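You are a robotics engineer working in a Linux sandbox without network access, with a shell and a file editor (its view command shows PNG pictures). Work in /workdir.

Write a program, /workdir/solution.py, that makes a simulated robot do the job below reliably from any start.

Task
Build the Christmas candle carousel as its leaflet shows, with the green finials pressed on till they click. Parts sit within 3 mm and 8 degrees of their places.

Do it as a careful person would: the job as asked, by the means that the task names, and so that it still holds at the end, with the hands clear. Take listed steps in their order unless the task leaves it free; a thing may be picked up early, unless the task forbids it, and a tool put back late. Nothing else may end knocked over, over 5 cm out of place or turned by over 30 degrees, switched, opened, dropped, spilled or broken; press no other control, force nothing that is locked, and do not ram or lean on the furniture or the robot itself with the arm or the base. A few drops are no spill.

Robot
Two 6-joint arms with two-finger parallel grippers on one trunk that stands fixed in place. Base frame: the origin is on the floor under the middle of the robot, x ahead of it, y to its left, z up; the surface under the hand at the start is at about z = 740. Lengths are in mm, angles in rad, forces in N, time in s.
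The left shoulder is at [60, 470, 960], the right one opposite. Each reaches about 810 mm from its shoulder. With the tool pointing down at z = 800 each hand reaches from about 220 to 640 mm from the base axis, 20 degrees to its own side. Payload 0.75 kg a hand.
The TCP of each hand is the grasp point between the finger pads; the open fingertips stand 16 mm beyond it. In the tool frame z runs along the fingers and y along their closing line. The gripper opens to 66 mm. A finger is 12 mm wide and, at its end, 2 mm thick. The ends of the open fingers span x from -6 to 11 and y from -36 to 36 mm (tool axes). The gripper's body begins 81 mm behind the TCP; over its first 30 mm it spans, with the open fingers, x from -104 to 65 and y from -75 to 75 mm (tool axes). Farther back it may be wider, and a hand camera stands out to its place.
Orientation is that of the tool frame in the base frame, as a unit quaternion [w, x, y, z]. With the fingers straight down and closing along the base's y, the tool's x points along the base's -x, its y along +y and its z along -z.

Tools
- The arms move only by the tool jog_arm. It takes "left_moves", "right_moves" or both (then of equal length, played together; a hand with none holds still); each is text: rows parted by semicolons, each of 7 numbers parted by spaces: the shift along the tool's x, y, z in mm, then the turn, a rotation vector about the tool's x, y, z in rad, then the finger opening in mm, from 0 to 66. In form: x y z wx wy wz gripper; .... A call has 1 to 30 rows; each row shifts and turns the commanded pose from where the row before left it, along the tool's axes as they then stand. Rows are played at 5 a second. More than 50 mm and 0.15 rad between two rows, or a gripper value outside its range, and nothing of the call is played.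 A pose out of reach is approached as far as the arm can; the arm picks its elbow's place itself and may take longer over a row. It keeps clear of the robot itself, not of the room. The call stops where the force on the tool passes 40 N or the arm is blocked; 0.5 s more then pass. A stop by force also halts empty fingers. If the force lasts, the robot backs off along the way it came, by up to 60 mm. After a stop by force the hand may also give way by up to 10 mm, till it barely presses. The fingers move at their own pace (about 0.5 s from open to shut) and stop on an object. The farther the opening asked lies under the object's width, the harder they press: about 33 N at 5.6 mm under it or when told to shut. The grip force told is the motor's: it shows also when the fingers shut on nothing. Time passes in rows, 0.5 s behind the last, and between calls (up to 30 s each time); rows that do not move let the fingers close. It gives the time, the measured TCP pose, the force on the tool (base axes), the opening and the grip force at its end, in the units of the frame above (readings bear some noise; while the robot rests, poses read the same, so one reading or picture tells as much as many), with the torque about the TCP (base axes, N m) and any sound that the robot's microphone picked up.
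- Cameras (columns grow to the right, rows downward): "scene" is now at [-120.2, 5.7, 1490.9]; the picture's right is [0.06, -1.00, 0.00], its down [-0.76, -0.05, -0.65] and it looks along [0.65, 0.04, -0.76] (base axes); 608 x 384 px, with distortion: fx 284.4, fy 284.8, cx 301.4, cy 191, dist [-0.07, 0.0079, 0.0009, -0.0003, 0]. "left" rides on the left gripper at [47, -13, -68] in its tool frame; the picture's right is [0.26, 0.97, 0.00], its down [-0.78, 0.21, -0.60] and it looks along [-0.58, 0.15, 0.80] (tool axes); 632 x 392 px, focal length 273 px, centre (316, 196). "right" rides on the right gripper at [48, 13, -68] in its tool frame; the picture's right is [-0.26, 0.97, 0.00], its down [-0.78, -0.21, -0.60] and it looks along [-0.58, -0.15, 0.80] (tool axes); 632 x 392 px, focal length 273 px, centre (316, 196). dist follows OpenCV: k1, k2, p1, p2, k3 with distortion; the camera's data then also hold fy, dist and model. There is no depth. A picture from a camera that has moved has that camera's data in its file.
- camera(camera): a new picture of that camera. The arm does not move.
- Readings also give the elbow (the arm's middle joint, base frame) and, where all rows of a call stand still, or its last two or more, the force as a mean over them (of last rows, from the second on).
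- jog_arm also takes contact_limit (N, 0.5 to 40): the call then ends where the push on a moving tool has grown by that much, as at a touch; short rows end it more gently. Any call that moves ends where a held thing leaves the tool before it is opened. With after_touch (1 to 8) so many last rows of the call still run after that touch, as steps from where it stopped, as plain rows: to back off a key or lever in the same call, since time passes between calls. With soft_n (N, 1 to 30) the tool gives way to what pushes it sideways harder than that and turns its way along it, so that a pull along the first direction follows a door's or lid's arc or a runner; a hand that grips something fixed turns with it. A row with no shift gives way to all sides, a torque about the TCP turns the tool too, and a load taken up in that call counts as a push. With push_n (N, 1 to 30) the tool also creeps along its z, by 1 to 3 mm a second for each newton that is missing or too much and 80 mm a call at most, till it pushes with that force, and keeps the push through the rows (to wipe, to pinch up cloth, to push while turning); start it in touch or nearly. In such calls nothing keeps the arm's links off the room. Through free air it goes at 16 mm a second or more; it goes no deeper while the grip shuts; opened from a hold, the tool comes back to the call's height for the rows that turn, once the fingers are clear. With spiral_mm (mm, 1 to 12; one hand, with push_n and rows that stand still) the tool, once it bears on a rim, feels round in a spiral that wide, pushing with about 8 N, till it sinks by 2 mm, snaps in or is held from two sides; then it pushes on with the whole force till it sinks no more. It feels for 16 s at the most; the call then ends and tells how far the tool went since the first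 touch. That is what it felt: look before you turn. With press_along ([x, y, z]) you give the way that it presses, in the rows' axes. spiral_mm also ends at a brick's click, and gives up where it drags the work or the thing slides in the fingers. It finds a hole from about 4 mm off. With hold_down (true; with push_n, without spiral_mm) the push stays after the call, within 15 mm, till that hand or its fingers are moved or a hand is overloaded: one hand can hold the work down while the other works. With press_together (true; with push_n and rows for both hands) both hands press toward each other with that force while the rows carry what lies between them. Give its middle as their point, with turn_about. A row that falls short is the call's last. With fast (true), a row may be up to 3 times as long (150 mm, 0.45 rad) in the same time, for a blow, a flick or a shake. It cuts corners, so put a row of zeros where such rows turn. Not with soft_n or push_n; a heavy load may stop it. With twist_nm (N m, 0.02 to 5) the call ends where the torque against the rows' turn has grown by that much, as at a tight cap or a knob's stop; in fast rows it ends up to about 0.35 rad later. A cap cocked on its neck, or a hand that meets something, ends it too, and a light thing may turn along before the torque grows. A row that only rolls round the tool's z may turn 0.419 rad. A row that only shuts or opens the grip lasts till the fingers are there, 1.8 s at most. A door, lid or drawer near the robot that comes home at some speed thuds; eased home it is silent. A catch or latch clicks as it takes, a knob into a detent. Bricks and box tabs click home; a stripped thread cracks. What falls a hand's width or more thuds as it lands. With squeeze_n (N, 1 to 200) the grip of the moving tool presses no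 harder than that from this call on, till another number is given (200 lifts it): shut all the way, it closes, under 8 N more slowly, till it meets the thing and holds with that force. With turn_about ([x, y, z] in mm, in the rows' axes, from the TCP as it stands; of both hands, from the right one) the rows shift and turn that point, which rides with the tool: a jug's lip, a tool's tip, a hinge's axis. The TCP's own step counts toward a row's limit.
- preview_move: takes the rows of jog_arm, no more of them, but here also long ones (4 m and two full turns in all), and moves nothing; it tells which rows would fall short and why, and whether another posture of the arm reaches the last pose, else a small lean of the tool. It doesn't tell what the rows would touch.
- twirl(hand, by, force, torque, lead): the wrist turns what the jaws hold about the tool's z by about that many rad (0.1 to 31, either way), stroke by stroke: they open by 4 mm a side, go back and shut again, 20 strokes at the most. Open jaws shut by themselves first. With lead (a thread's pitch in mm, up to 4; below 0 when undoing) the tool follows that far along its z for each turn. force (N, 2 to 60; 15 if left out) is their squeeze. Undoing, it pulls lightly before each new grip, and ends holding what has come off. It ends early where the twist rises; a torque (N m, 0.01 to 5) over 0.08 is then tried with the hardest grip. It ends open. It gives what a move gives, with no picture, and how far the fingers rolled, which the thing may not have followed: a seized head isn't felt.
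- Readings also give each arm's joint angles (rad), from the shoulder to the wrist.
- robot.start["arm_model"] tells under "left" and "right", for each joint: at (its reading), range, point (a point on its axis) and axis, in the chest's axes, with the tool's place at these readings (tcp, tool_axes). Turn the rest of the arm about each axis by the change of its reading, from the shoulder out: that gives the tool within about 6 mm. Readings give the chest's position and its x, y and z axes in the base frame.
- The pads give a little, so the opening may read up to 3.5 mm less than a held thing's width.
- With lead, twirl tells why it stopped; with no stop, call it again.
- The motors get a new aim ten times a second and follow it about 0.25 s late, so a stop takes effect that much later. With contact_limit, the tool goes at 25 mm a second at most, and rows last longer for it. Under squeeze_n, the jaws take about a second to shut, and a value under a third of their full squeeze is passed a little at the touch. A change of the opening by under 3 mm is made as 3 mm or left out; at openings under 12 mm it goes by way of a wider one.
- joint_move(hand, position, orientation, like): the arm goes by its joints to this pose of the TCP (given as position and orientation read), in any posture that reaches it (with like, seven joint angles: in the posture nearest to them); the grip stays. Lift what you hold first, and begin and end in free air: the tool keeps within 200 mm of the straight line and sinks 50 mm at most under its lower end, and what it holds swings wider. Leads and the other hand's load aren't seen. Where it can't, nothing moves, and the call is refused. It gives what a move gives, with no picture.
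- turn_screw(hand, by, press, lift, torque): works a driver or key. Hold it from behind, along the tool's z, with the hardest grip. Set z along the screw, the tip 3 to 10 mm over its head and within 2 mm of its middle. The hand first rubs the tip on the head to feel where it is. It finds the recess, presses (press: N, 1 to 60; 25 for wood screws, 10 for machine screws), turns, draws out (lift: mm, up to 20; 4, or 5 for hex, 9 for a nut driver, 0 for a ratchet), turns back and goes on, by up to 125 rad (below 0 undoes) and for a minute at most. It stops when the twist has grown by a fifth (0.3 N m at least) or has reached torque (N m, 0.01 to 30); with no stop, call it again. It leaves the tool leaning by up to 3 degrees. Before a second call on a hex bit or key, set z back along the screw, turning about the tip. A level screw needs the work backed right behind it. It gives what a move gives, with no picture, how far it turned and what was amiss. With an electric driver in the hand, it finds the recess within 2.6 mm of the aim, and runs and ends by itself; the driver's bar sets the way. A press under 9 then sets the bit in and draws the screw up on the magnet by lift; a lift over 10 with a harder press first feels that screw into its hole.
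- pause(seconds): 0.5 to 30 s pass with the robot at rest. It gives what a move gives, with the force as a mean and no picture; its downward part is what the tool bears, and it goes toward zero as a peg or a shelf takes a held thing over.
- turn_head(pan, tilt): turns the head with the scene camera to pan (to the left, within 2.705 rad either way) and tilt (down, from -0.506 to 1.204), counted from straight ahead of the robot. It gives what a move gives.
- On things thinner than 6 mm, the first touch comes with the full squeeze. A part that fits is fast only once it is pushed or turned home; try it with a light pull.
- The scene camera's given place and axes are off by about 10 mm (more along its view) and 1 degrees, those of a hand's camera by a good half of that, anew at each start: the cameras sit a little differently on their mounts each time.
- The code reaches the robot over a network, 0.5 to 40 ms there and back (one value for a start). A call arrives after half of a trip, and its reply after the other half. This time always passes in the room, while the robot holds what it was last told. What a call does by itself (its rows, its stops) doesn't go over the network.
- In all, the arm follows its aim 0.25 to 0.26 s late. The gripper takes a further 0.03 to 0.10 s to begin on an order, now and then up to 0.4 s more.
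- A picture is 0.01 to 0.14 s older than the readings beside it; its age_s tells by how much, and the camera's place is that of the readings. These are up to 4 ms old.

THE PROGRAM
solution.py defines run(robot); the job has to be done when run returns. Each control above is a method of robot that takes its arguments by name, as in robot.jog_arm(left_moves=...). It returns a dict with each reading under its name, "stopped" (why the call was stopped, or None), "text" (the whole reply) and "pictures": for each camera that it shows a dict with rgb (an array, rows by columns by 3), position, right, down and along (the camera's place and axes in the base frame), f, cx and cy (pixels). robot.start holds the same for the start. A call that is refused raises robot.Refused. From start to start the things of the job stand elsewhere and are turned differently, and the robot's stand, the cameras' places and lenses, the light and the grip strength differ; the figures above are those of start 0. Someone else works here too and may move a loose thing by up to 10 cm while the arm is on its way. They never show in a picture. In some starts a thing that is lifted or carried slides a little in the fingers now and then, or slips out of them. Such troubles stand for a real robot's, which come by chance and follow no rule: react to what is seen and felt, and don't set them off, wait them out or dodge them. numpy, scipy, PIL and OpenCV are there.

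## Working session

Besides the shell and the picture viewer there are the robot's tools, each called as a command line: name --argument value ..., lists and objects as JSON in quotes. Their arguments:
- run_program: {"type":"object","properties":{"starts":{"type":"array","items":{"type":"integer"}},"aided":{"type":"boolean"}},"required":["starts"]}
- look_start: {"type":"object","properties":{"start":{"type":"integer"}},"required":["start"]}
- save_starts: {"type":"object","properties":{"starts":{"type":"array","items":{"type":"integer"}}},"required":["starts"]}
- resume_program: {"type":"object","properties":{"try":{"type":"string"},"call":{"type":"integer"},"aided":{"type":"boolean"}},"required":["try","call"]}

Start 0 reads:
time: 0.0
left_position: [281.0, 420.2, 1060.5]
left_orientation: [-0.003, 0.0, 1.0, 0.002]
left_contact_force: [0.3, -1.0, 1.0]
left_wrist_torque: [-0.01, 0.06, 0.02]
left_gripper_width: 66.0
left_grip_force: 0.0
left_joint angles: [0.223, -0.435, 0.0, 1.993, -0.002, 1.588, 0.222]
left_elbow: [-9.9, 486.0, 1257.0]
right_position: [353.7, 8.0, 953.6]
right_orientation: [-0.004, -0.001, 1.0, -0.007]
right_contact_force: [-1.2, -1.5, -0.2]
right_wrist_torque: [0.01, 0.0, 0.02]
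right_gripper_width: 66.0
right_grip_force: 0.0
right_joint angles: [1.019, 0.871, 0.0, 0.548, 0.0, 1.74, 1.018]
right_elbow: [200.0, -242.1, 1108.0]
chest position: [-0.0, 0.1, 959.9]
chest axes: [[1.0, -0.0004, 0.0], [0.0004, 1.0, 0.0], [0.0, 0.0, 1.0]]
head pan, tilt: [0.065, 0.867]
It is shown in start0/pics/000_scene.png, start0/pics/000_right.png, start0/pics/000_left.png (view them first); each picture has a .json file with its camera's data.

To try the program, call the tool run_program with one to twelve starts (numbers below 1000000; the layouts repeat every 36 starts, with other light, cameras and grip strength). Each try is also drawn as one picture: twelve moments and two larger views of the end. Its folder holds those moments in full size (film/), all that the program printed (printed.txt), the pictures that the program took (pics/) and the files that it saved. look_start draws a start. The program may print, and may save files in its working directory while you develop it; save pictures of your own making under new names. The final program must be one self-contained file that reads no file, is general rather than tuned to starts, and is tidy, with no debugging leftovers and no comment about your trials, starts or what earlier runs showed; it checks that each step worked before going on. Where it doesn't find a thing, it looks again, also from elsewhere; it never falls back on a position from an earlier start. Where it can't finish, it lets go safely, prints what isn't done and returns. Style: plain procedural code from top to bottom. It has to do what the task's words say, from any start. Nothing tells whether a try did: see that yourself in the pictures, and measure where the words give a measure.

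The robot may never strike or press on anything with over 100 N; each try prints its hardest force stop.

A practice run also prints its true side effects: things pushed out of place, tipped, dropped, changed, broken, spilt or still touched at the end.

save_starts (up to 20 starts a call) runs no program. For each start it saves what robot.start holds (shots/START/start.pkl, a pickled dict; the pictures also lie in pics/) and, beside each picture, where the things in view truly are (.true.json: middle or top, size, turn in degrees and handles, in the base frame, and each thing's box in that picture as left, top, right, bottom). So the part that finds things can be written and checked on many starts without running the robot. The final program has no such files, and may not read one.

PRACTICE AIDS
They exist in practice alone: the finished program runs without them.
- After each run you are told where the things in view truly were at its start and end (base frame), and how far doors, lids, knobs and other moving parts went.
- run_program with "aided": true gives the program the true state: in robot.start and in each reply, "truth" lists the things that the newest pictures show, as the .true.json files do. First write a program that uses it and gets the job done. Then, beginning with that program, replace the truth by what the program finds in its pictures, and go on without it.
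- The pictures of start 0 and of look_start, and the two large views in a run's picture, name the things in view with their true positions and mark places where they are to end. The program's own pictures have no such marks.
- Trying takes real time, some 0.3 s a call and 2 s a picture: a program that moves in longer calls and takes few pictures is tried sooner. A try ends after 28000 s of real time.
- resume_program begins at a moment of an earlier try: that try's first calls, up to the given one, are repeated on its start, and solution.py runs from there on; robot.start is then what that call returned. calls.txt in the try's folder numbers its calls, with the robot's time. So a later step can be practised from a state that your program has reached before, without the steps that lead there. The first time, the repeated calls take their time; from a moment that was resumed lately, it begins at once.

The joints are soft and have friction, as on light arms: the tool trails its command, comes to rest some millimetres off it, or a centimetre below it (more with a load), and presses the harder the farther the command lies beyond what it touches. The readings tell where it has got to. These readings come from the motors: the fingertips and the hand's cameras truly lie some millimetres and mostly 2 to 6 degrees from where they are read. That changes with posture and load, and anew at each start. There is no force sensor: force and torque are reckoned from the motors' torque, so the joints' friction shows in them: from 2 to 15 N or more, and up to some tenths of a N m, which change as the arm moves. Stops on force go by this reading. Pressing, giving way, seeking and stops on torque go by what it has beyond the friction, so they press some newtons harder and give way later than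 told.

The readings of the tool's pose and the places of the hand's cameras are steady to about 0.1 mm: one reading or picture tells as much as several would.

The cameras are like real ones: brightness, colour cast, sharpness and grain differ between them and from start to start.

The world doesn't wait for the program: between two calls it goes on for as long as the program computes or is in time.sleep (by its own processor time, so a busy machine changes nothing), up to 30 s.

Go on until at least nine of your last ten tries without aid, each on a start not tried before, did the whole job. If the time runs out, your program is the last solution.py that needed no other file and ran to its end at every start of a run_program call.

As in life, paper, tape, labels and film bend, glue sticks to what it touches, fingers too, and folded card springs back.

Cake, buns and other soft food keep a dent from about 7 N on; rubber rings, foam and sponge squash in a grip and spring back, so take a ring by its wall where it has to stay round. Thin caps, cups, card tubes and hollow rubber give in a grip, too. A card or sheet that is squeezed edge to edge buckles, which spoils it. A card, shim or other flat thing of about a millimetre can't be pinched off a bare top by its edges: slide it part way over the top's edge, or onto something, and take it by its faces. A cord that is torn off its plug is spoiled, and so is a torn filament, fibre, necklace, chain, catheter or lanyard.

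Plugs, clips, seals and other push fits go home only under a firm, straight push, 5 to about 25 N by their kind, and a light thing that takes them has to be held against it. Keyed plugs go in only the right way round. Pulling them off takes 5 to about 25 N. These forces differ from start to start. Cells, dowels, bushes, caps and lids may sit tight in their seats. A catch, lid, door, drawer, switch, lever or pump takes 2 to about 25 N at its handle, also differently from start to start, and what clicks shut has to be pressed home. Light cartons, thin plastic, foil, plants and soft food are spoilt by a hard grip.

```bash
cd /workdir; ls -laR . | head -50; for f in start0/pics/*.json; do echo $f; cat $f; echo; done; nproc; free -g; python3 -c "import cv2, scipy, numpy; print(cv2.__version__, scipy.__version__, numpy.__version__)"
```

```text
.:
total 16
drwxr-xr-x  4 agent agent 4096 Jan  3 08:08 .
drwxr-xr-x 22 root  root  4096 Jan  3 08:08 ..
drwxr-xr-x  2 agent agent 4096 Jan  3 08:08 pics
drwxr-xr-x  3 agent agent 4096 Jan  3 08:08 start0

./pics:
total 8
drwxr-xr-x 2 agent agent 4096 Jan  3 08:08 .
drwxr-xr-x 4 agent agent 4096 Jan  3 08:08 ..

./start0:
total 12
drwxr-xr-x 3 agent agent 4096 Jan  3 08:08 .
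drwxr-xr-x 4 agent agent 4096 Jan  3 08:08 ..
drwxr-xr-x 2 agent agent 4096 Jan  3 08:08 pics

./start0/pics:
total 1076
drwxr-xr-x 2 agent agent   4096 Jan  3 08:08 .
drwxr-xr-x 3 agent agent   4096 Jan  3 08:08 ..
-rw-r--r-- 1 agent agent    196 Jan  1  1970 000_left.json
-rw-r--r-- 1 agent agent 369346 Jan  1  1970 000_left.png
-rw-r--r-- 1 agent agent    197 Jan  1  1970 000_right.json
-rw-r--r-- 1 agent agent 390533 Jan  1  1970 000_right.png
-rw-r--r-- 1 agent agent    272 Jan  1  1970 000_scene.json
-rw-r--r-- 1 agent agent 314191 Jan  1  1970 000_scene.png
start0/pics/000_left.json
{"position": [232.8, 408.0, 1128.0], "right": [-0.2567, 0.9665, 0.0042], "down": [0.7794, 0.2044, 0.5922], "along": [0.5715, 0.1553, -0.8058], "f": 273.4, "cx": 316.0, "cy": 196.0, "age_s": 0.048}
start0/pics/000_right.json
{"position": [305.0, 21.8, 1021.9], "right": [0.2541, 0.9671, -0.0162], "down": [0.7813, -0.1954, 0.5929], "along": [0.5702, -0.1633, -0.8051], "f": 273.4, "cx": 316.0, "cy": 196.0, "age_s": 0.024}
start0/pics/000_scene.json
{"position": [-120.2, 5.7, 1490.9], "right": [0.0646, -0.9979, 0.0], "down": [-0.7613, -0.0493, -0.6466], "along": [0.6452, 0.0418, -0.7629], "f": 284.4, "cx": 301.4, "cy": 191.0, "fy": 284.8, "dist": [-0.07, 0.0079, 0.0009, -0.0003, 0], "model": "radial", "age_s": 0.051}
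2
               total        used        free      shared  buff/cache   available
Mem:               3           0           3           0           0           3
Swap:              0           0           0
4.12.0 1.16.1 2.3.5
```

View /workdir/start0/pics/000_scene.png

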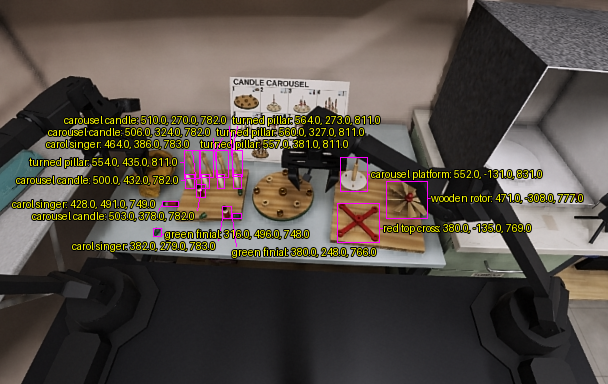

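View /workdir/start0/pics/000_right.png

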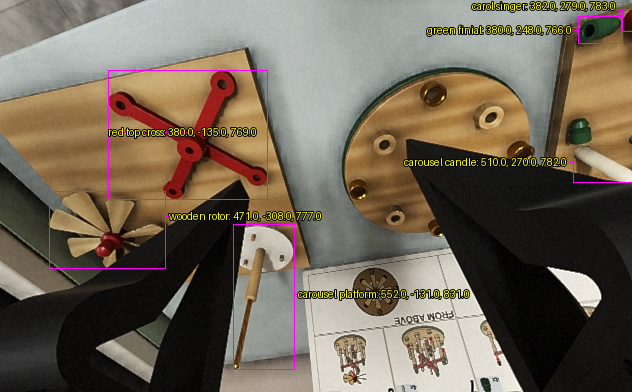

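View /workdir/start0/pics/000_left.png

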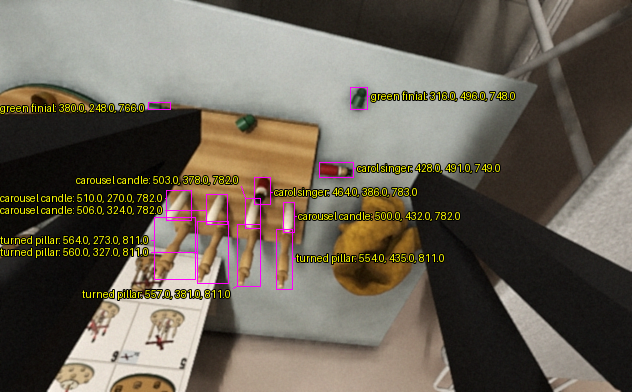

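save_starts --starts '[0,1,2,3,4,5,6,7,8,9,10,11,12,13,14,15,16,17,18,19]'

```text
shots/0: start.pkl, pics/000_scene.true.json, pics/000_right.true.json, pics/000_left.true.json
shots/1: start.pkl, pics/000_scene.true.json, pics/000_right.true.json, pics/000_left.true.json
shots/2: start.pkl, pics/000_scene.true.json, pics/000_right.true.json, pics/000_left.true.json
shots/3: start.pkl, pics/000_scene.true.json, pics/000_right.true.json, pics/000_left.true.json
shots/4: start.pkl, pics/000_scene.true.json, pics/000_right.true.json, pics/000_left.true.json
shots/5: start.pkl, pics/000_scene.true.json, pics/000_right.true.json, pics/000_left.true.json
shots/6: start.pkl, pics/000_scene.true.json, pics/000_right.true.json, pics/000_left.true.json
shots/7: start.pkl, pics/000_scene.true.json, pics/000_right.true.json, pics/000_left.true.json
shots/8: start.pkl, pics/000_scene.true.json, pics/000_right.true.json, pics/000_left.true.json
shots/9: start.pkl, pics/000_scene.true.json, pics/000_right.true.json, pics/000_left.true.json
shots/10: start.pkl, pics/000_scene.true.json, pics/000_right.true.json, pics/000_left.true.json
shots/11: start.pkl, pics/000_scene.true.json, pics/000_right.true.json, pics/000_left.true.json
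shots/12: start.pkl, pics/000_scene.true.json, pics/000_right.true.json, pics/000_left.true.json
shots/13: start.pkl, pics/000_scene.true.json, pics/000_right.true.json, pics/000_left.true.json
shots/14: start.pkl, pics/000_scene.true.json, pics/000_right.true.json, pics/000_left.true.json
shots/15: start.pkl, pics/000_scene.true.json, pics/000_right.true.json, pics/000_left.true.json
shots/16: start.pkl, pics/000_scene.true.json, pics/000_right.true.json, pics/000_left.true.json
shots/17: start.pkl, pics/000_scene.true.json, pics/000_right.true.json, pics/000_left.true.json
shots/18: start.pkl, pics/000_scene.true.json, pics/000_right.true.json, pics/000_left.true.json
shots/19: start.pkl, pics/000_scene.true.json, pics/000_right.true.json, pics/000_left.true.json
```

look_start --start 1

```text
time: 0.0
left_position: [364.7, 396.1, 1044.3]
left_orientation: [-0.006, 0.001, 1.0, 0.001]
left_contact_force: [0.3, -0.3, 0.0]
left_wrist_torque: [0.03, -0.02, 0.0]
left_gripper_width: 66.0
left_grip_force: 0.1
left_joint angles: [0.236, -0.141, 0.0, 1.784, 0.002, 1.511, 0.236]
left_elbow: [76.1, 466.0, 1264.9]
right_position: [353.3, 16.4, 953.4]
right_orientation: [-0.004, 0.0, 1.0, -0.007]
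right_contact_force: [-0.7, -0.8, -0.2]
right_wrist_torque: [0.04, -0.01, 0.01]
right_gripper_width: 66.0
right_grip_force: 0.0
right_joint angles: [1.028, 0.956, 0.0, 0.38, 0.0, 1.82, 1.028]
right_elbow: [204.1, -231.1, 1083.9]
chest position: [0.1, -0.1, 960.1]
chest axes: [[1.0, -0.0004, 0.0], [0.0004, 1.0, 0.0], [0.0, 0.0, 1.0]]
head pan, tilt: [-0.136, 0.958]
pictures: runs/002_start1/pics/000_scene.png, runs/002_start1/pics/000_right.png, runs/002_start1/pics/000_left.png
```

```bash
cd /workdir; ls shots/0 shots/0/pics; cat shots/0/pics/000_scene.true.json; echo; python3 -c "
import pickle
d=pickle.load(open('shots/0/start.pkl','rb'))
for k,v in d.items():
    if k=='pictures':
        for c,p in v.items(): print(c,{a:(b if a!='rgb' else b.shape) for a,b in p.items()})
    else: print(k,':',v)
"
```

```text
shots/0:
pics
start.pkl

shots/0/pics:
000_left.json
000_left.png
000_left.true.json
000_right.json
000_right.png
000_right.true.json
000_scene.json
000_scene.png
000_scene.true.json
{"time_s": 0.0, "things": [{"name": "turned pillar", "centre": [554.0, 435.0, 811.0], "size": [18.0, 18.0, 129.0], "yaw": -87.0, "tilt": 0, "foot_top_z": [747.0, 876.0], "box": [184, 150, 199, 178]}, {"name": "carousel candle", "centre": [500.0, 432.0, 782.0], "size": [14.0, 14.0, 73.0], "yaw": -87.0, "tilt": 0, "foot_top_z": [746.0, 819.0], "box": [185, 174, 194, 188]}, {"name": "turned pillar", "centre": [557.0, 381.0, 811.0], "size": [18.0, 18.0, 129.0], "yaw": -87.0, "tilt": 0, "foot_top_z": [747.0, 876.0], "box": [200, 150, 213, 177]}, {"name": "carousel candle", "centre": [503.0, 378.0, 782.0], "size": [14.0, 14.0, 73.0], "yaw": -87.0, "tilt": 0, "foot_top_z": [746.0, 819.0], "box": [201, 174, 209, 188]}, {"name": "turned pillar", "centre": [560.0, 327.0, 811.0], "size": [18.0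, 18.0, 129.0], "yaw": -87.0, "tilt": 0, "foot_top_z": [747.0, 876.0], "box": [216, 150, 228, 177]}, {"name": "carousel candle", "centre": [506.0, 324.0, 782.0], "size": [14.0, 14.0, 73.0], "yaw": -87.0, "tilt": 0, "foot_top_z": [746.0, 819.0], "box": [217, 174, 224, 188]}, {"name": "turned pillar", "centre": [564.0, 273.0, 811.0], "size": [18.0, 18.0, 129.0], "yaw": -87.0, "tilt": 0, "foot_top_z": [747.0, 876.0], "box": [232, 150, 242, 176]}, {"name": "carousel candle", "centre": [510.0, 270.0, 782.0], "size": [14.0, 14.0, 73.0], "yaw": -87.0, "tilt": 0, "foot_top_z": [746.0, 819.0], "box": [233, 174, 241, 188]}, {"name": "carol singer", "centre": [464.0, 386.0, 783.0], "size": [19.0, 19.0, 50.0], "yaw": -158.0, "tilt": 0, "foot_top_z": [758.0, 808.0], "box": [196, 184, 205, 197]}, {"name": "carol singer", "centre": [428.0, 491.0, 749.0], "size": [19.0, 19.0, 50.0], "yaw": 1.0, "tilt": 91, "foot_top_z": [737.0, 761.0], "box": [162, 201, 178, 206]}, {"name": "carol singer", "centre": [382.0, 279.0, 783.0], "size": [19.0, 19.0, 50.0], "yaw": -100.0, "tilt": 0, "foot_top_z": [758.0, 808.0], "box": [222, 206, 231, 218]}, {"name": "carousel platform", "centre": [552.0, -131.0, 831.0], "size": [92.0, 92.0, 169.0], "yaw": -95.0, "tilt": 0, "foot_top_z": [747.0, 916.0], "box": [340, 157, 367, 191]}, {"name": "red top cross", "centre": [380.0, -135.0, 769.0], "size": [126.0, 126.0, 22.0], "yaw": -95.0, "tilt": 0, "foot_top_z": [758.0, 780.0], "box": [337, 203, 379, 242]}, {"name": "wooden rotor", "centre": [471.0, -308.0, 777.0], "size": [148.0, 148.0, 37.0], "yaw": -90.0, "tilt": 1, "foot_top_z": [756.0, 798.0], "box": [386, 181, 427, 218]}, {"name": "green finial", "centre": [316.0, 496.0, 748.0], "size": [17.0, 17.0, 24.0], "yaw": 109.0, "tilt": 99, "foot_top_z": [736.0, 760.0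], "box": [153, 228, 161, 236]}, {"name": "green finial", "centre": [380.0, 248.0, 766.0], "size": [17.0, 17.0, 24.0], "yaw": 85.0, "tilt": 99, "foot_top_z": [756.0, 777.0], "box": [232, 213, 241, 218]}]}
stopped : None
text : time: 0.0
left_position: [281.0, 420.2, 1060.5]
left_orientation: [-0.003, 0.0, 1.0, 0.002]
left_contact_force: [0.3, -1.0, 1.0]
left_wrist_torque: [-0.01, 0.06, 0.02]
left_gripper_width: 66.0
left_grip_force: 0.0
left_joint angles: [0.223, -0.435, 0.0, 1.993, -0.002, 1.588, 0.222]
left_elbow: [-9.9, 486.0, 1257.0]
right_position: [353.7, 8.0, 953.6]
right_orientation: [-0.004, -0.001, 1.0, -0.007]
right_contact_force: [-1.2, -1.5, -0.2]
right_wrist_torque: [0.01, 0.0, 0.02]
right_gripper_width: 66.0
right_grip_force: 0.0
right_joint angles: [1.019, 0.871, 0.0, 0.548, 0.0, 1.74, 1.018]
right_elbow: [200.0, -242.1, 1108.0]
chest position: [-0.0, 0.1, 959.9]
chest axes: [[1.0, -0.0004, 0.0], [0.0004, 1.0, 0.0], [0.0, 0.0, 1.0]]
head pan, tilt: [0.065, 0.867]
time : 0.0
left_position : [281.0, 420.2, 1060.5]
left_orientation : [-0.003, 0.0, 1.0, 0.002]
left_contact_force : [0.3, -1.0, 1.0]
left_wrist_torque : [-0.01, 0.06, 0.02]
left_gripper_width : 66.0
left_grip_force : 0.0
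left_joint angles : [0.223, -0.435, 0.0, 1.993, -0.002, 1.588, 0.222]
left_elbow : [-9.9, 486.0, 1257.0]
right_position : [353.7, 8.0, 953.6]
right_orientation : [-0.004, -0.001, 1.0, -0.007]
right_contact_force : [-1.2, -1.5, -0.2]
right_wrist_torque : [0.01, 0.0, 0.02]
right_gripper_width : 66.0
right_grip_force : 0.0
right_joint angles : [1.019, 0.871, 0.0, 0.548, 0.0, 1.74, 1.018]
right_elbow : [200.0, -242.1, 1108.0]
chest position : [-0.0, 0.1, 959.9]
chest axes : [[1.0, -0.0004, 0.0], [0.0004, 1.0, 0.0], [0.0, 0.0, 1.0]]
head pan, tilt : [0.065, 0.867]
scene {'position': array([-120.2,    5.7, 1490.9]), 'right': array([ 0.0646, -0.9979,  0.    ]), 'down': array([-0.7613, -0.0493, -0.6466]), 'along': array([ 0.6452,  0.0418, -0.7629]), 'f': 284.4, 'cx': 301.4, 'cy': 191.0, 'fy': 284.8, 'dist': array([-0.07  ,  0.0079,  0.0009, -0.0003,  0.    ]), 'model': 'radial', 'age_s': 0.051, 'rgb': (384, 608, 3)}
right {'position': array([ 305. ,   21.8, 1021.9]), 'right': array([ 0.2541,  0.9671, -0.0162]), 'down': array([ 0.7813, -0.1954,  0.5929]), 'along': array([ 0.5702, -0.1633, -0.8051]), 'f': 273.4, 'cx': 316.0, 'cy': 196.0, 'age_s': 0.024, 'rgb': (392, 632, 3)}
left {'position': array([ 232.8,  408. , 1128. ]), 'right': array([-0.2567,  0.9665,  0.0042]), 'down': array([0.7794, 0.2044, 0.5922]), 'along': array([ 0.5715,  0.1553, -0.8058]), 'f': 273.4, 'cx': 316.0, 'cy': 196.0, 'age_s': 0.048, 'rgb': (392, 632, 3)}
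arm_model : {'left': {'at': [0.2227, -0.43406, 0.0, 1.99404, -0.00175, 1.58895, 0.22218], 'range': [[-3.05433, 3.05433], [-1.81514, 1.22173], [0.0, 0.0], [0.03491, 3.10669], [-3.05433, 3.05433], [-1.8326, 2.19911], [-3.05433, 3.05433]], 'point': [[60.0, 470.0, -48.1], [60.0, 470.0, 0.0], [60.0, 470.0, 0.0], [-10.3, 485.9, 297.2], [184.7, 441.8, 299.4], [282.2, 419.7, 300.5], [281.5, 420.0, 195.7]], 'axis': [[0.0, 0.0, -1.0], [0.2208, 0.9753, 0.0], [0.0, 0.0, 0.0], [0.2208, 0.9753, 0.0], [-0.9753, 0.2208, -0.0108], [0.2208, 0.9753, 0.0018], [0.0068, -0.0034, 1.0]], 'slides': [False, False, False, False, False, False, False], 'tcp': [280.9, 420.4, 100.7], 'tool_axes': [[-1.0, -0.0003, 0.006], [-0.0003, 1.0, 0.0034], [-0.006, 0.0034, -1.0]]}, 'right': {'at': [1.02014, 0.87057, 0.0, 0.54786, 0.00017, 1.73957, 1.01788], 'range': [[-3.05433, 3.05433], [-1.81514, 1.22173], [0.0, 0.0], [0.03491, 3.10669], [-3.05433, 3.05433], [-1.8326, 2.19911], [-3.05433, 3.05433]], 'point': [[60.0, -470.0, -48.0], [60.0, -470.0, 0.0], [60.0, -470.0, 0.0], [200.1, -241.8, 147.8], [303.6, -73.3, 178.1], [355.3, 10.9, 193.3], [354.4, 9.4, 88.6]], 'axis': [[0.0, 0.0, 1.0], [-0.8522, 0.5233, 0.0], [0.0, 0.0, 0.0], [-0.8522, 0.5233, 0.0], [0.5172, 0.8423, 0.1518], [-0.8522, 0.5232, 0.0002], [-0.0087, -0.0138, -0.9999]], 'slides': [False, False, False, False, False, False, False], 'tcp': [353.6, 8.1, -6.4], 'tool_axes': [[-1.0, -0.0015, 0.008], [-0.0016, 0.9999, -0.0138], [-0.0079, -0.0138, -0.9999]]}}
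```

View /workdir/runs/002_start1/pics/000_scene.png

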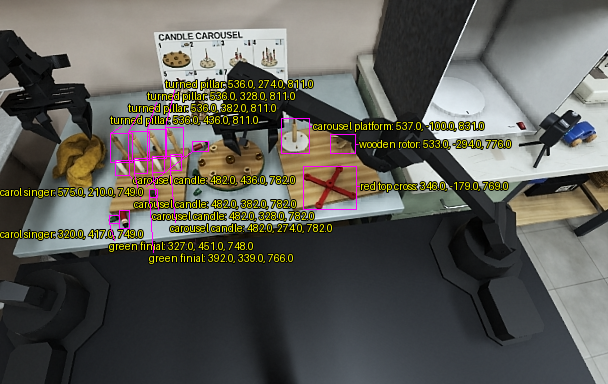

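save_starts --starts '[20,21,22,23,24,25,26,27,28,29,30,31,32,33,34,35]'

```text
shots/20: start.pkl, pics/000_scene.true.json, pics/000_right.true.json, pics/000_left.true.json
shots/21: start.pkl, pics/000_scene.true.json, pics/000_right.true.json, pics/000_left.true.json
shots/22: start.pkl, pics/000_scene.true.json, pics/000_right.true.json, pics/000_left.true.json
shots/23: start.pkl, pics/000_scene.true.json, pics/000_right.true.json, pics/000_left.true.json
shots/24: start.pkl, pics/000_scene.true.json, pics/000_right.true.json, pics/000_left.true.json
shots/25: start.pkl, pics/000_scene.true.json, pics/000_right.true.json, pics/000_left.true.json
shots/26: start.pkl, pics/000_scene.true.json, pics/000_right.true.json, pics/000_left.true.json
shots/27: start.pkl, pics/000_scene.true.json, pics/000_right.true.json, pics/000_left.true.json
shots/28: start.pkl, pics/000_scene.true.json, pics/000_right.true.json, pics/000_left.true.json
shots/29: start.pkl, pics/000_scene.true.json, pics/000_right.true.json, pics/000_left.true.json
shots/30: start.pkl, pics/000_scene.true.json, pics/000_right.true.json, pics/000_left.true.json
shots/31: start.pkl, pics/000_scene.true.json, pics/000_right.true.json, pics/000_left.true.json
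shots/32: start.pkl, pics/000_scene.true.json, pics/000_right.true.json, pics/000_left.true.json
shots/33: start.pkl, pics/000_scene.true.json, pics/000_right.true.json, pics/000_left.true.json
shots/34: start.pkl, pics/000_scene.true.json, pics/000_right.true.json, pics/000_left.true.json
shots/35: start.pkl, pics/000_scene.true.json, pics/000_right.true.json, pics/000_left.true.json
```

```bash
cd /workdir; mkdir -p tmp; cat > tmp/mos.py <<'E'
import pickle,cv2,numpy as np,json
for g in range(6):
    ims=[]
    for s in range(g*6,g*6+6):
        d=pickle.load(open(f'shots/{s}/start.pkl','rb'))
        im=d['pictures']['scene']['rgb'][20:300,20:560,::-1].copy()
        im=cv2.resize(im,None,fx=1.7,fy=1.7,interpolation=cv2.INTER_CUBIC)
        cv2.putText(im,str(s),(10,30),0,1,(0,255,255),2)
        ims.append(im)
    cv2.imwrite(f'tmp/m{g}.png',np.vstack([np.hstack(ims[i:i+2]) for i in (0,2,4)]))
for s in range(36):
    T={}
    for c in ('scene','left','right'):
        for t in json.load(open(f'shots/{s}/pics/000_{c}.true.json'))['things']:
            T[(t['name'],tuple(t['centre']))]=t
    print('--',s)
    for nm in sorted(set(k[0] for k in T)):
        L=[t for k,t in T.items() if k[0]==nm]
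        if nm in('turned pillar','carousel candle'): 
            L=sorted(L,key=lambda t:t['centre'][1]); 
            if nm=='carousel candle': continue
            print(' ',nm,len(L),[[int(v) for v in t['centre']] for t in (L[0],L[-1])],L[0]['yaw'])
        else: print(' ',nm,[([int(v) for v in t['centre']],int(t['yaw']),t['tilt']) for t in L])
E
python3 tmp/mos.py | head -130
```

```text
-- 0
  carol singer [([464, 386, 783], -158, 0), ([428, 491, 749], 1, 91), ([382, 279, 783], -100, 0)]
  carousel platform [([552, -131, 831], -95, 0)]
  green finial [([316, 496, 748], 109, 99), ([380, 248, 766], 85, 99)]
  red top cross [([380, -135, 769], -95, 0)]
  turned pillar 4 [[564, 273, 811], [554, 435, 811]] -87.0
  wooden rotor [([471, -308, 777], -90, 1)]
-- 1
  carol singer [([575, 210, 749], -155, 91), ([320, 417, 749], 112, 90), ([569, 351, 765], -18, 39)]
  carousel platform [([537, -100, 831], -84, 0)]
  green finial [([327, 451, 748], 167, 99), ([392, 339, 766], 85, 99)]
  red top cross [([346, -179, 769], 10, 0)]
  turned pillar 4 [[536, 274, 811], [536, 436, 811]] -90.0
  wooden rotor [([533, -294, 776], 172, 0)]
-- 2
  carol singer [([386, 306, 749], -78, 92), ([587, 440, 749], -173, 92), ([412, 212, 765], 54, 0)]
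  carousel platform [([571, -149, 831], -88, 0)]
  green finial [([410, 369, 748], 114, 101), ([541, 428, 752], 154, 0)]
  red top cross [([401, -175, 769], -88, 0)]
  turned pillar 4 [[611, 214, 811], [613, 376, 811]] -91.0
  wooden rotor [([589, -350, 776], -169, 0)]
-- 3
  carol singer [([457, 285, 783], -139, 0), ([451, 209, 783], -7, 0), ([408, 150, 783], -16, 0)]
  carousel platform [([552, -215, 831], -89, 0)]
  green finial [([368, 436, 748], 100, 99), ([381, 222, 766], 149, 99)]
  red top cross [([361, -250, 769], -3, 0)]
  turned pillar 4 [[538, 162, 811], [545, 324, 811]] -92.0
  wooden rotor [([519, -354, 776], -89, 0)]
-- 4
  carol singer [([505, 348, 749], 1, 91), ([488, 266, 783], 12, 0), ([458, 117, 783], 76, 0)]
  carousel platform [([572, -256, 831], -88, 0)]
  green finial [([461, 371, 748], -180, 99), ([436, 251, 766], -101, 99)]
  red top cross [([378, -316, 769], 29, 0)]
  turned pillar 4 [[586, 124, 811], [586, 286, 811]] -90.0
  wooden rotor [([581, -455, 776], -175, 0)]
-- 5
  carol singer [([318, 230, 783], 84, 0), ([364, 267, 783], 60, 0), ([379, 158, 783], 18, 0)]
  carousel platform [([497, -192, 831], -83, 0)]
  green finial [([369, 388, 748], 88, 101), ([453, 374, 748], 83, 99)]
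  red top cross [([302, -257, 769], -26, 0)]
  turned pillar 4 [[486, 174, 811], [486, 336, 811]] -90.0
  wooden rotor [([523, -377, 776], 22, 0)]
-- 6
  carol singer [([365, 538, 749], 119, 90), ([549, 404, 765], -141, 0), ([329, 395, 783], -32, 0)]
  carousel platform [([537, -100, 831], -85, 0)]
  green finial [([337, 502, 748], 88, 99), ([408, 263, 766], -121, 99)]
  red top cross [([338, -164, 769], 145, 0)]
  turned pillar 4 [[493, 261, 811], [514, 422, 811]] -98.0
  wooden rotor [([571, -302, 776], 57, 0)]
-- 7
  carol singer [([343, 211, 749], -96, 92), ([452, 211, 783], -98, 0), ([424, 75, 749], -17, 92)]
  carousel platform [([541, -246, 831], -84, 0)]
  green finial [([472, 313, 766], -56, 99), ([417, 278, 766], 69, 99)]
  red top cross [([373, -283, 769], -84, 0)]
  turned pillar 4 [[548, 116, 811], [570, 277, 811]] -98.0
  wooden rotor [([515, -443, 777], 169, 2)]
-- 8
  carol singer [([475, 281, 783], 140, 0), ([455, 166, 783], -63, 0), ([463, 240, 783], 117, 0)]
  carousel platform [([595, -191, 831], -88, 0)]
  green finial [([464, 430, 748], 134, 99), ([500, 384, 748], 89, 99)]
  red top cross [([397, -242, 769], -91, 0)]
  turned pillar 4 [[586, 174, 811], [586, 336, 811]] -90.0
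  wooden rotor [([565, -330, 776], -88, 0)]
-- 9
  carol singer [([341, 402, 783], -86, 0), ([483, 455, 765], 50, 0), ([290, 381, 783], -143, 0)]
  carousel platform [([487, -98, 831], -89, 0)]
  green finial [([301, 514, 748], 154, 99), ([342, 256, 766], 157, 99)]
  red top cross [([317, -122, 769], -89, 0)]
  turned pillar 4 [[457, 275, 811], [447, 436, 811]] -86.0
  wooden rotor [([496, -273, 776], 73, 0)]
-- 10
  carol singer [([626, 302, 765], -133, 0), ([456, 197, 783], -80, 0), ([454, 116, 749], 0, 92)]
  carousel platform [([586, -214, 831], -93, 0)]
  green finial [([436, 391, 748], 152, 99), ([479, 268, 766], -86, 99)]
  red top cross [([415, -224, 769], -93, 0)]
  turned pillar 4 [[586, 174, 811], [586, 336, 811]] -90.0
  wooden rotor [([543, -349, 776], -93, 0)]
-- 11
  carol singer [([449, 309, 783], -92, 0), ([392, 122, 749], -6, 91), ([464, 162, 783], -28, 0)]
  carousel platform [([547, -215, 831], -84, 0)]
  green finial [([350, 411, 748], 177, 99), ([410, 270, 766], 54, 99)]
  red top cross [([341, -262, 769], 89, 0)]
  turned pillar 4 [[552, 170, 811], [558, 332, 811]] -92.0
  wooden rotor [([526, -355, 776], -84, 0)]
-- 12
  carol singer [([261, 369, 749], 71, 91), ([358, 348, 783], 12, 0), ([404, 505, 749], -176, 92)]
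  carousel platform [([493, -105, 831], -80, 0)]
  green finial [([336, 479, 748], 102, 99), ([386, 420, 766], 101, 99)]
  red top cross [([328, -153, 769], -80, 0)]
  turned pillar 4 [[486, 274, 811], [486, 436, 811]] -90.0
  wooden rotor [([465, -312, 776], -28, 0)]
-- 13
  carol singer [([497, 192, 783], -13, 0), ([453, 97, 783], -92, 0), ([489, 149, 783], 171, 0)]
  carousel platform [([592, -243, 831], -82, 0)]
  green finial [([486, 380, 748], 126, 99), ([489, 224, 766], -97, 99)]
  red top cross [([426, -286, 769], -82, 0)]
  turned pillar 4 [[613, 117, 811], [611, 279, 811]] -89.0
  wooden rotor [([536, -450, 776], -167, 0)]
-- 14
  carol singer [([391, 116, 759], 40, 64), ([400, 237, 783], -3, 0), ([371, 300, 783], 167, 0)]
  carousel platform [([492, -213, 831], -81, 0)]
  green finial [([372, 373, 748], 87, 99), ([342, 250, 766], 35, 99)]
  red top cross [([294, -254, 769], 22, 0)]
  turned pillar 4 [[486, 174, 811], [486, 336, 811]] -90.0
  wooden rotor [([423, -419, 776], -81, 0)]
-- 15
  carol singer [([429, 158, 783], -134, 0), ([617, 224, 749], 90, 91), ([487, 310, 765], 131, 0)]
  carousel platform [([595, -250, 831], -79, 0)]
  green finial [([334, 323, 748], 159, 100), ([374, 101, 766], 160, 99)]
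  red top cross [([397, -303, 769], -95, 0)]
  turned pillar 4 [[559, 108, 811], [563, 270, 811]] -92.0
  wooden rotor [([640, -434, 777], -90, 1)]
-- 16
  carol singer [([431, 249, 783], 3, 0), ([478, 305, 783], -90, 0), ([444, 293, 783], -173, 0)]
  carousel platform [([575, -159, 831], -87, 0)]
  green finial [([351, 371, 748], 127, 99), ([401, 220, 766], 74, 99)]
  red top cross [([371, -199, 769], -110, 0)]
  turned pillar 4 [[586, 224, 811], [586, 386, 811]] -90.0
  wooden rotor [([574, -313, 776], 180, 0)]
-- 17
  carol singer [([388, 276, 783], 58, 0), ([265, 163, 749], -98, 91), ([379, 219, 783], -157, 0)]
  carousel platform [([482, -199, 831], -85, 0)]
  green finial [([296, 404, 748], 86, 99), ([411, 119, 754], -109, 49)]
  red top cross [([315, -234, 769], -85, 0)]
  turned pillar 4 [[486, 174, 811], [486, 336, 811]] -90.0
  wooden rotor [([472, -382, 777], 6, 2)]
-- 18
  carol singer [([403, 317, 783], 82, 0), ([492, 502, 749], -171, 91), ([445, 305, 783], -50, 0)]
  carousel platform [([581, -114, 831], -84, 0)]
  green finial [([353, 474, 748], 93, 99), ([475, 364, 766], 42, 99)]
```

View /workdir/tmp/m0.png

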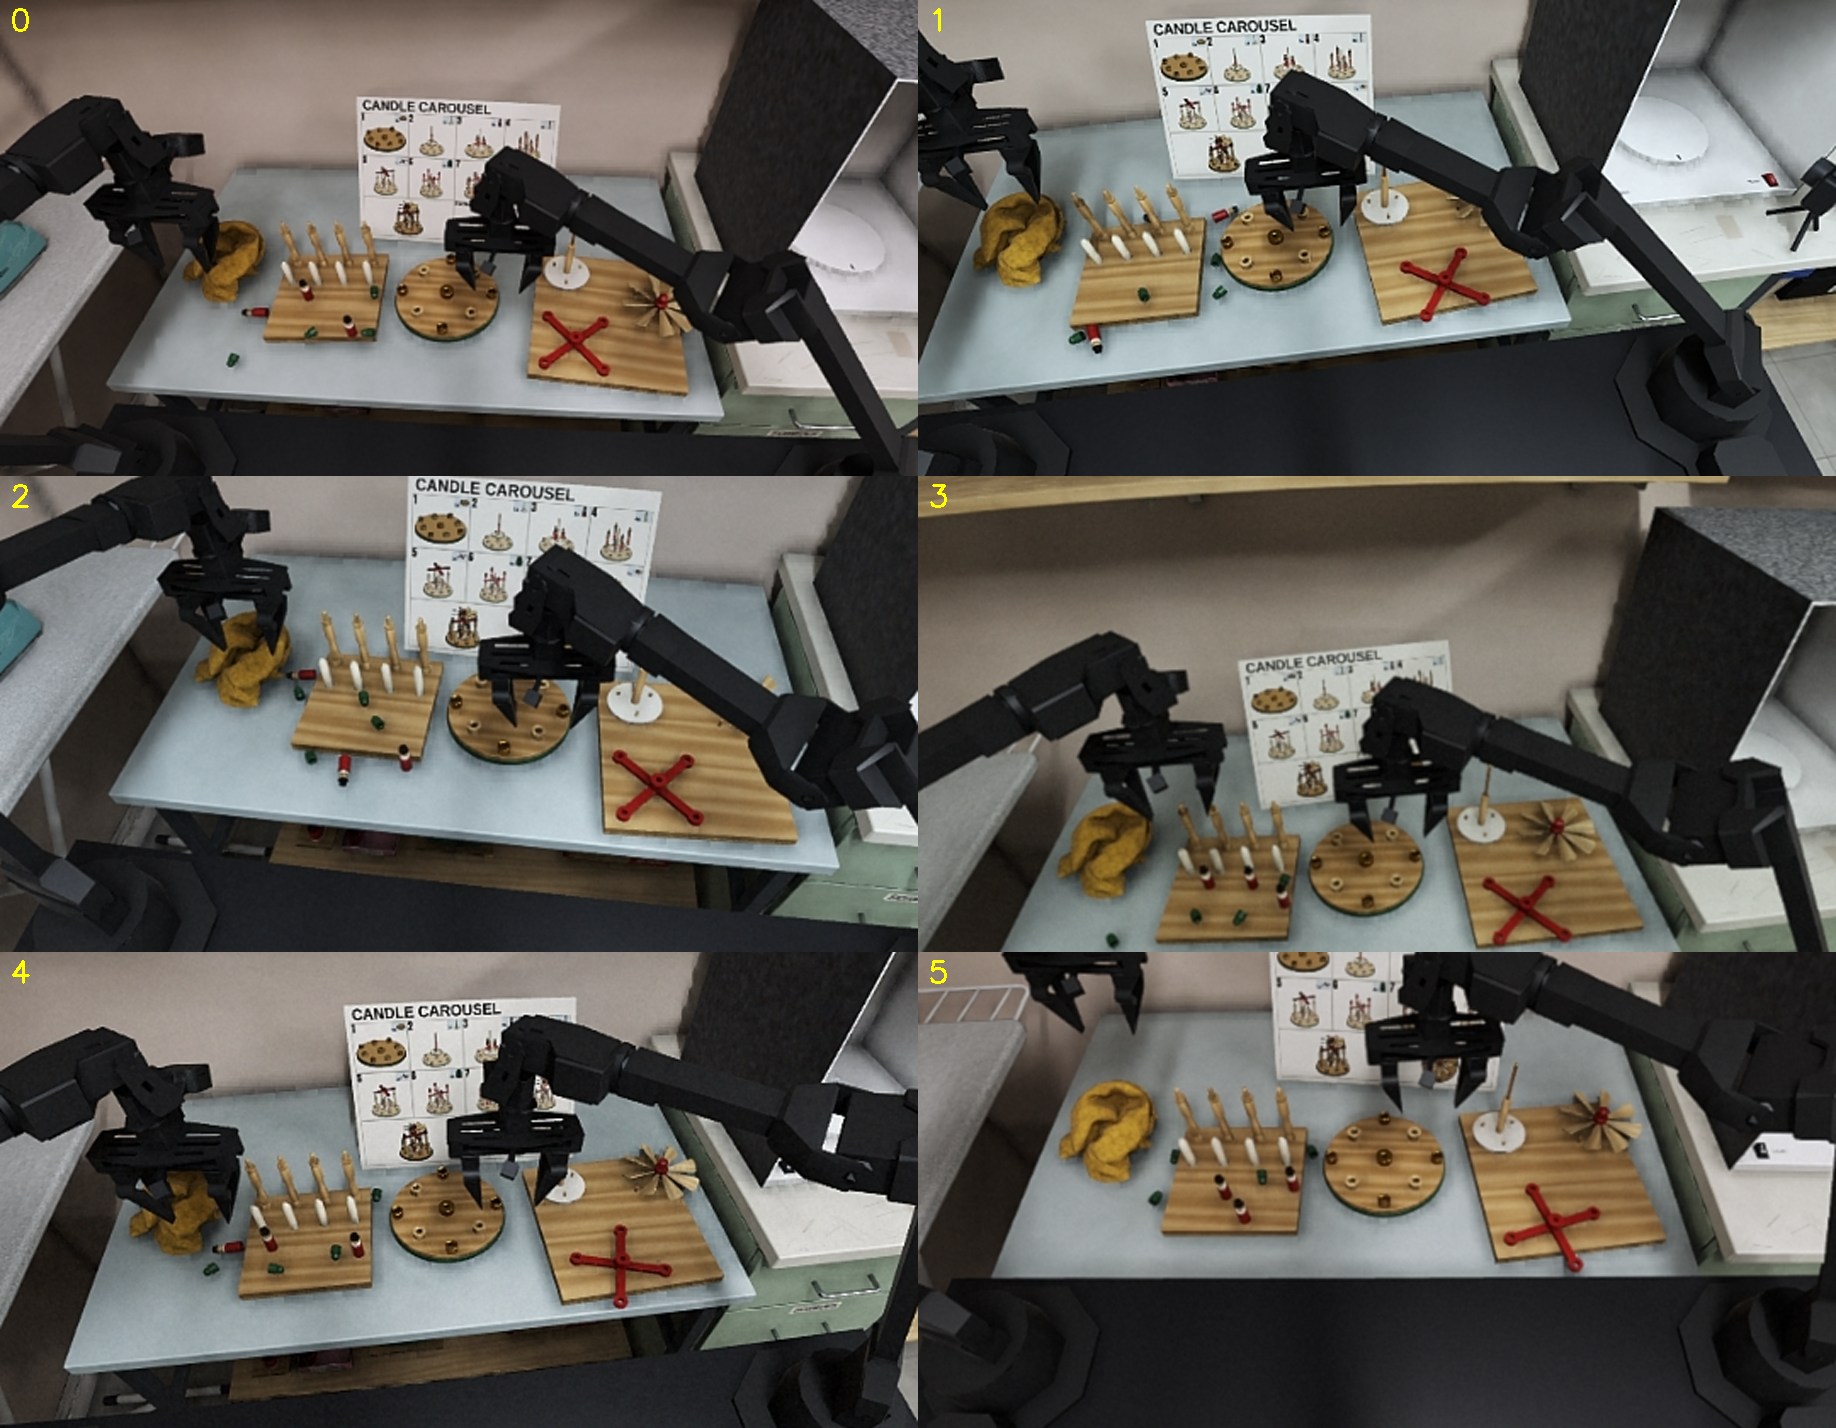

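```bash
cd /workdir; cat > solution.py <<'E'
import numpy as np, cv2, pickle
from scipy.spatial.transform import Rotation as Rot
def Rq(q): return Rot.from_quat([q[1],q[2],q[3],q[0]]).as_matrix()
def qR(R):
    q=Rot.from_matrix(R).as_quat(); return [q[3],q[0],q[1],q[2]]
DOWN=np.diag([-1.,1,-1])
def ori(yaw=0,pitch=0):
    return Rot.from_euler('z',yaw,degrees=True).as_matrix()@Rot.from_euler('y',-pitch,degrees=True).as_matrix()@DOWN
def run(robot):
    log=[]
    def jm(h,p,R):
        try:
            r=robot.joint_move(hand=h,position=list(map(float,p)),orientation=list(map(float,qR(R))))
            print(h,p,'->',r['text'])
        except robot.Refused as e: print('refused',e)
    def cam(c):
        r=robot.camera(camera=c); log.append(r); return r
    jm('right',[300,-400,1050],ori())
    r=cam('scene'); print(r['text']); print(r.keys()); print(r.get('truth'))
    jm('left',[560,100,960],ori(-15,30)); cam('left')
    jm('left',[600,140,930],ori(-15,30)); cam('left')
    jm('left',[600,40,930],ori(-15,30)); cam('left')
    jm('left',[590,90,850],ori(-15,30)); cam('left')
    jm('left',[420,90,830],ori(-15,0)); r=cam('left'); print(r.get('truth'))
    r=robot.jog_arm(left_moves='0 0 -10 0 0 0 30; 0 0 -10 0 0 0 0;0 0 0 0 0 0 0'); print(r['text']); print(r.keys(), r['pictures'].keys()); log.append(r)
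    r=robot.preview_move(left_moves='0 0 -10 0 0 0 30; 0 -600 -10 0 0 0 0'); print(r)
    cam('scene')
    pickle.dump(log,open('log.pkl','wb'))
E
```

```text
(no output)
```

run_program --starts '[0]' --aided true

```text
start 0: the program ran to its end; ended at 8 s after 15 calls; force stops 0; side effects: none; picture: runs/004_start0/film.png
truly, at the start (base frame, mm): turned pillar middle [554.0, 435.0, 811.0], turned -87.0 degrees; carousel candle middle [500.0, 432.0, 782.0], turned -87.0 degrees; turned pillar middle [557.0, 381.0, 811.0], turned -87.0 degrees; carousel candle middle [503.0, 378.0, 782.0], turned -87.0 degrees; turned pillar middle [560.0, 327.0, 811.0], turned -87.0 degrees; carousel candle middle [506.0, 324.0, 782.0], turned -87.0 degrees; turned pillar middle [564.0, 273.0, 811.0], turned -87.0 degrees; carousel candle middle [510.0, 270.0, 782.0], turned -87.0 degrees; carol singer middle [464.0, 386.0, 783.0], turned -158.0 degrees; carol singer middle [428.0, 491.0, 749.0], turned 1.0 degrees; carol singer middle [382.0, 279.0, 783.0], turned -100.0 degrees; carousel platform middle [552.0, -131.0, 831.0], turned -95.0 degrees; red top cross middle [380.0, -135.0, 769.0], turned -95.0 degrees; wooden rotor middle [471.0, -308.0, 777.0], turned -90.0 degrees; green finial middle [316.0, 496.0, 748.0], turned 109.0 degrees; green finial middle [380.0, 248.0, 766.0], turned 85.0 degrees
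truly, at the end (base frame, mm): turned pillar middle [557.0, 381.0, 811.0], turned -87.0 degrees; carousel candle middle [503.0, 378.0, 782.0], turned -87.0 degrees; turned pillar middle [560.0, 327.0, 811.0], turned -87.0 degrees; carousel candle middle [506.0, 324.0, 782.0], turned -87.0 degrees; turned pillar middle [564.0, 273.0, 811.0], turned -87.0 degrees; carousel candle middle [510.0, 270.0, 782.0], turned -87.0 degrees; carol singer middle [464.0, 386.0, 783.0], turned -158.0 degrees; carol singer middle [428.0, 491.0, 749.0], turned 1.0 degrees; carol singer middle [382.0, 279.0, 783.0], turned -100.0 degrees; carousel platform middle [552.0, -131.0, 831.0], turned -95.0 degrees; red top cross middle [380.0, -135.0, 769.0], turned -95.0 degrees; wooden rotor middle [471.0, -308.0, 777.0], turned -90.0 degrees; green finial middle [316.0, 496.0, 748.0], turned 109.0 degrees; green finial middle [380.0, 248.0, 766.0], turned 85.0 degrees; green finial middle [372.0, 356.0, 766.0], turned 131.0 degrees; green finial middle [475.0, 254.0, 766.0], turned -169.0 degrees
hand would fall short': 'row 2 (row 2: joint 2 at its end (1 is at the shoulder); short by 475.0 mm and 0.0 rad; no clear posture reaches the last pose from here)', 'truth': [{'name': 'turned pillar', 'centre': [554.0, 435.0, 811.0], 'size': [18.0, 18.0, 129.0], 'yaw': -87.0, 'tilt': 0, 'foot_top_z': [747.0, 876.0]}, {'name': 'carousel candle', 'centre': [500.0, 432.0, 782.0], 'size': [14.0, 14.0, 73.0], 'yaw': -87.0, 'tilt': 0, 'foot_top_z': [746.0, 819.0]}, {'name': 'turned pillar', 'centre': [557.0, 381.0, 811.0], 'size': [18.0, 18.0, 129.0], 'yaw': -87.0, 'tilt': 0, 'foot_top_z': [747.0, 876.0]}, {'name': 'carousel candle', 'centre': [503.0, 378.0, 782.0], 'size': [14.0, 14.0, 73.0], 'yaw': -87.0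, 'tilt': 0, 'foot_top_z': [746.0, 819.0]}, {'name': 'turned pillar', 'centre': [560.0, 327.0, 811.0], 'size': [18.0, 18.0, 129.0], 'yaw': -87.0, 'tilt': 0, 'foot_top_z': [747.0, 876.0]}, {'name': 'carousel candle', 'centre': [506.0, 324.0, 782.0], 'size': [14.0, 14.0, 73.0], 'yaw': -87.0, 'tilt': 0, 'foot_top_z': [746.0, 819.0]}, {'name': 'turned pillar', 'centre': [564.0, 273.0, 811.0], 'size': [18.0, 18.0, 129.0], 'yaw': -87.0, 'tilt': 0, 'foot_top_z': [747.0, 876.0]}, {'name': 'carousel candle', 'centre': [510.0, 270.0, 782.0], 'size': [14.0, 14.0, 73.0], 'yaw': -87.0, 'tilt': 0, 'foot_top_z': [746.0, 819.0]}, {'name': 'carol singer', 'centre': [464.0, 386.0, 783.0], 'size': [19.0, 19.0, 50.0], 'yaw': -158.0, 'tilt': 0, 'foot_top_z': [758.0, 808.0]}, {'name': 'carol singer', 'centre': [428.0, 491.0, 749.0], 'size': [19.0, 19.0, 50.0], 'yaw': 1.0, 'tilt': 91, 'foot_top_z': [737.0, 761.0]}, {'name': 'carol singer', 'centre': [382.0, 279.0, 783.0], 'size': [19.0, 19.0, 50.0], 'yaw': -100.0, 'tilt': 0, 'foot_top_z': [758.0, 808.0]}, {'name': 'carousel platform', 'centre': [552.0, -131.0, 831.0], 'size': [92.0, 92.0, 169.0], 'yaw': -95.0, 'tilt': 0, 'foot_top_z': [747.0, 916.0]}, {'name': 'red top cross', 'centre': [380.0, -135.0, 769.0], 'size': [126.0, 126.0, 22.0], 'yaw': -95.0, 'tilt': 0, 'foot_top_z': [758.0, 780.0]}, {'name': 'wooden rotor', 'centre': [471.0, -308.0, 777.0], 'size': [148.0, 148.0, 37.0], 'yaw': -90.0, 'tilt': 1, 'foot_top_z': [756.0, 798.0]}, {'name': 'green finial', 'centre': [316.0, 496.0, 748.0], 'size': [17.0, 17.0, 24.0], 'yaw': 109.0, 'tilt': 99, 'foot_top_z': [736.0, 760.0]}, {'name': 'green finial', 'centre': [380.0, 248.0, 766.0], 'size': [17.0, 17.0, 24.0], 'yaw': 85.0, 'tilt': 99, 'foot_top_z': [756.0, 777.0]}], 'pictures': {}}
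```

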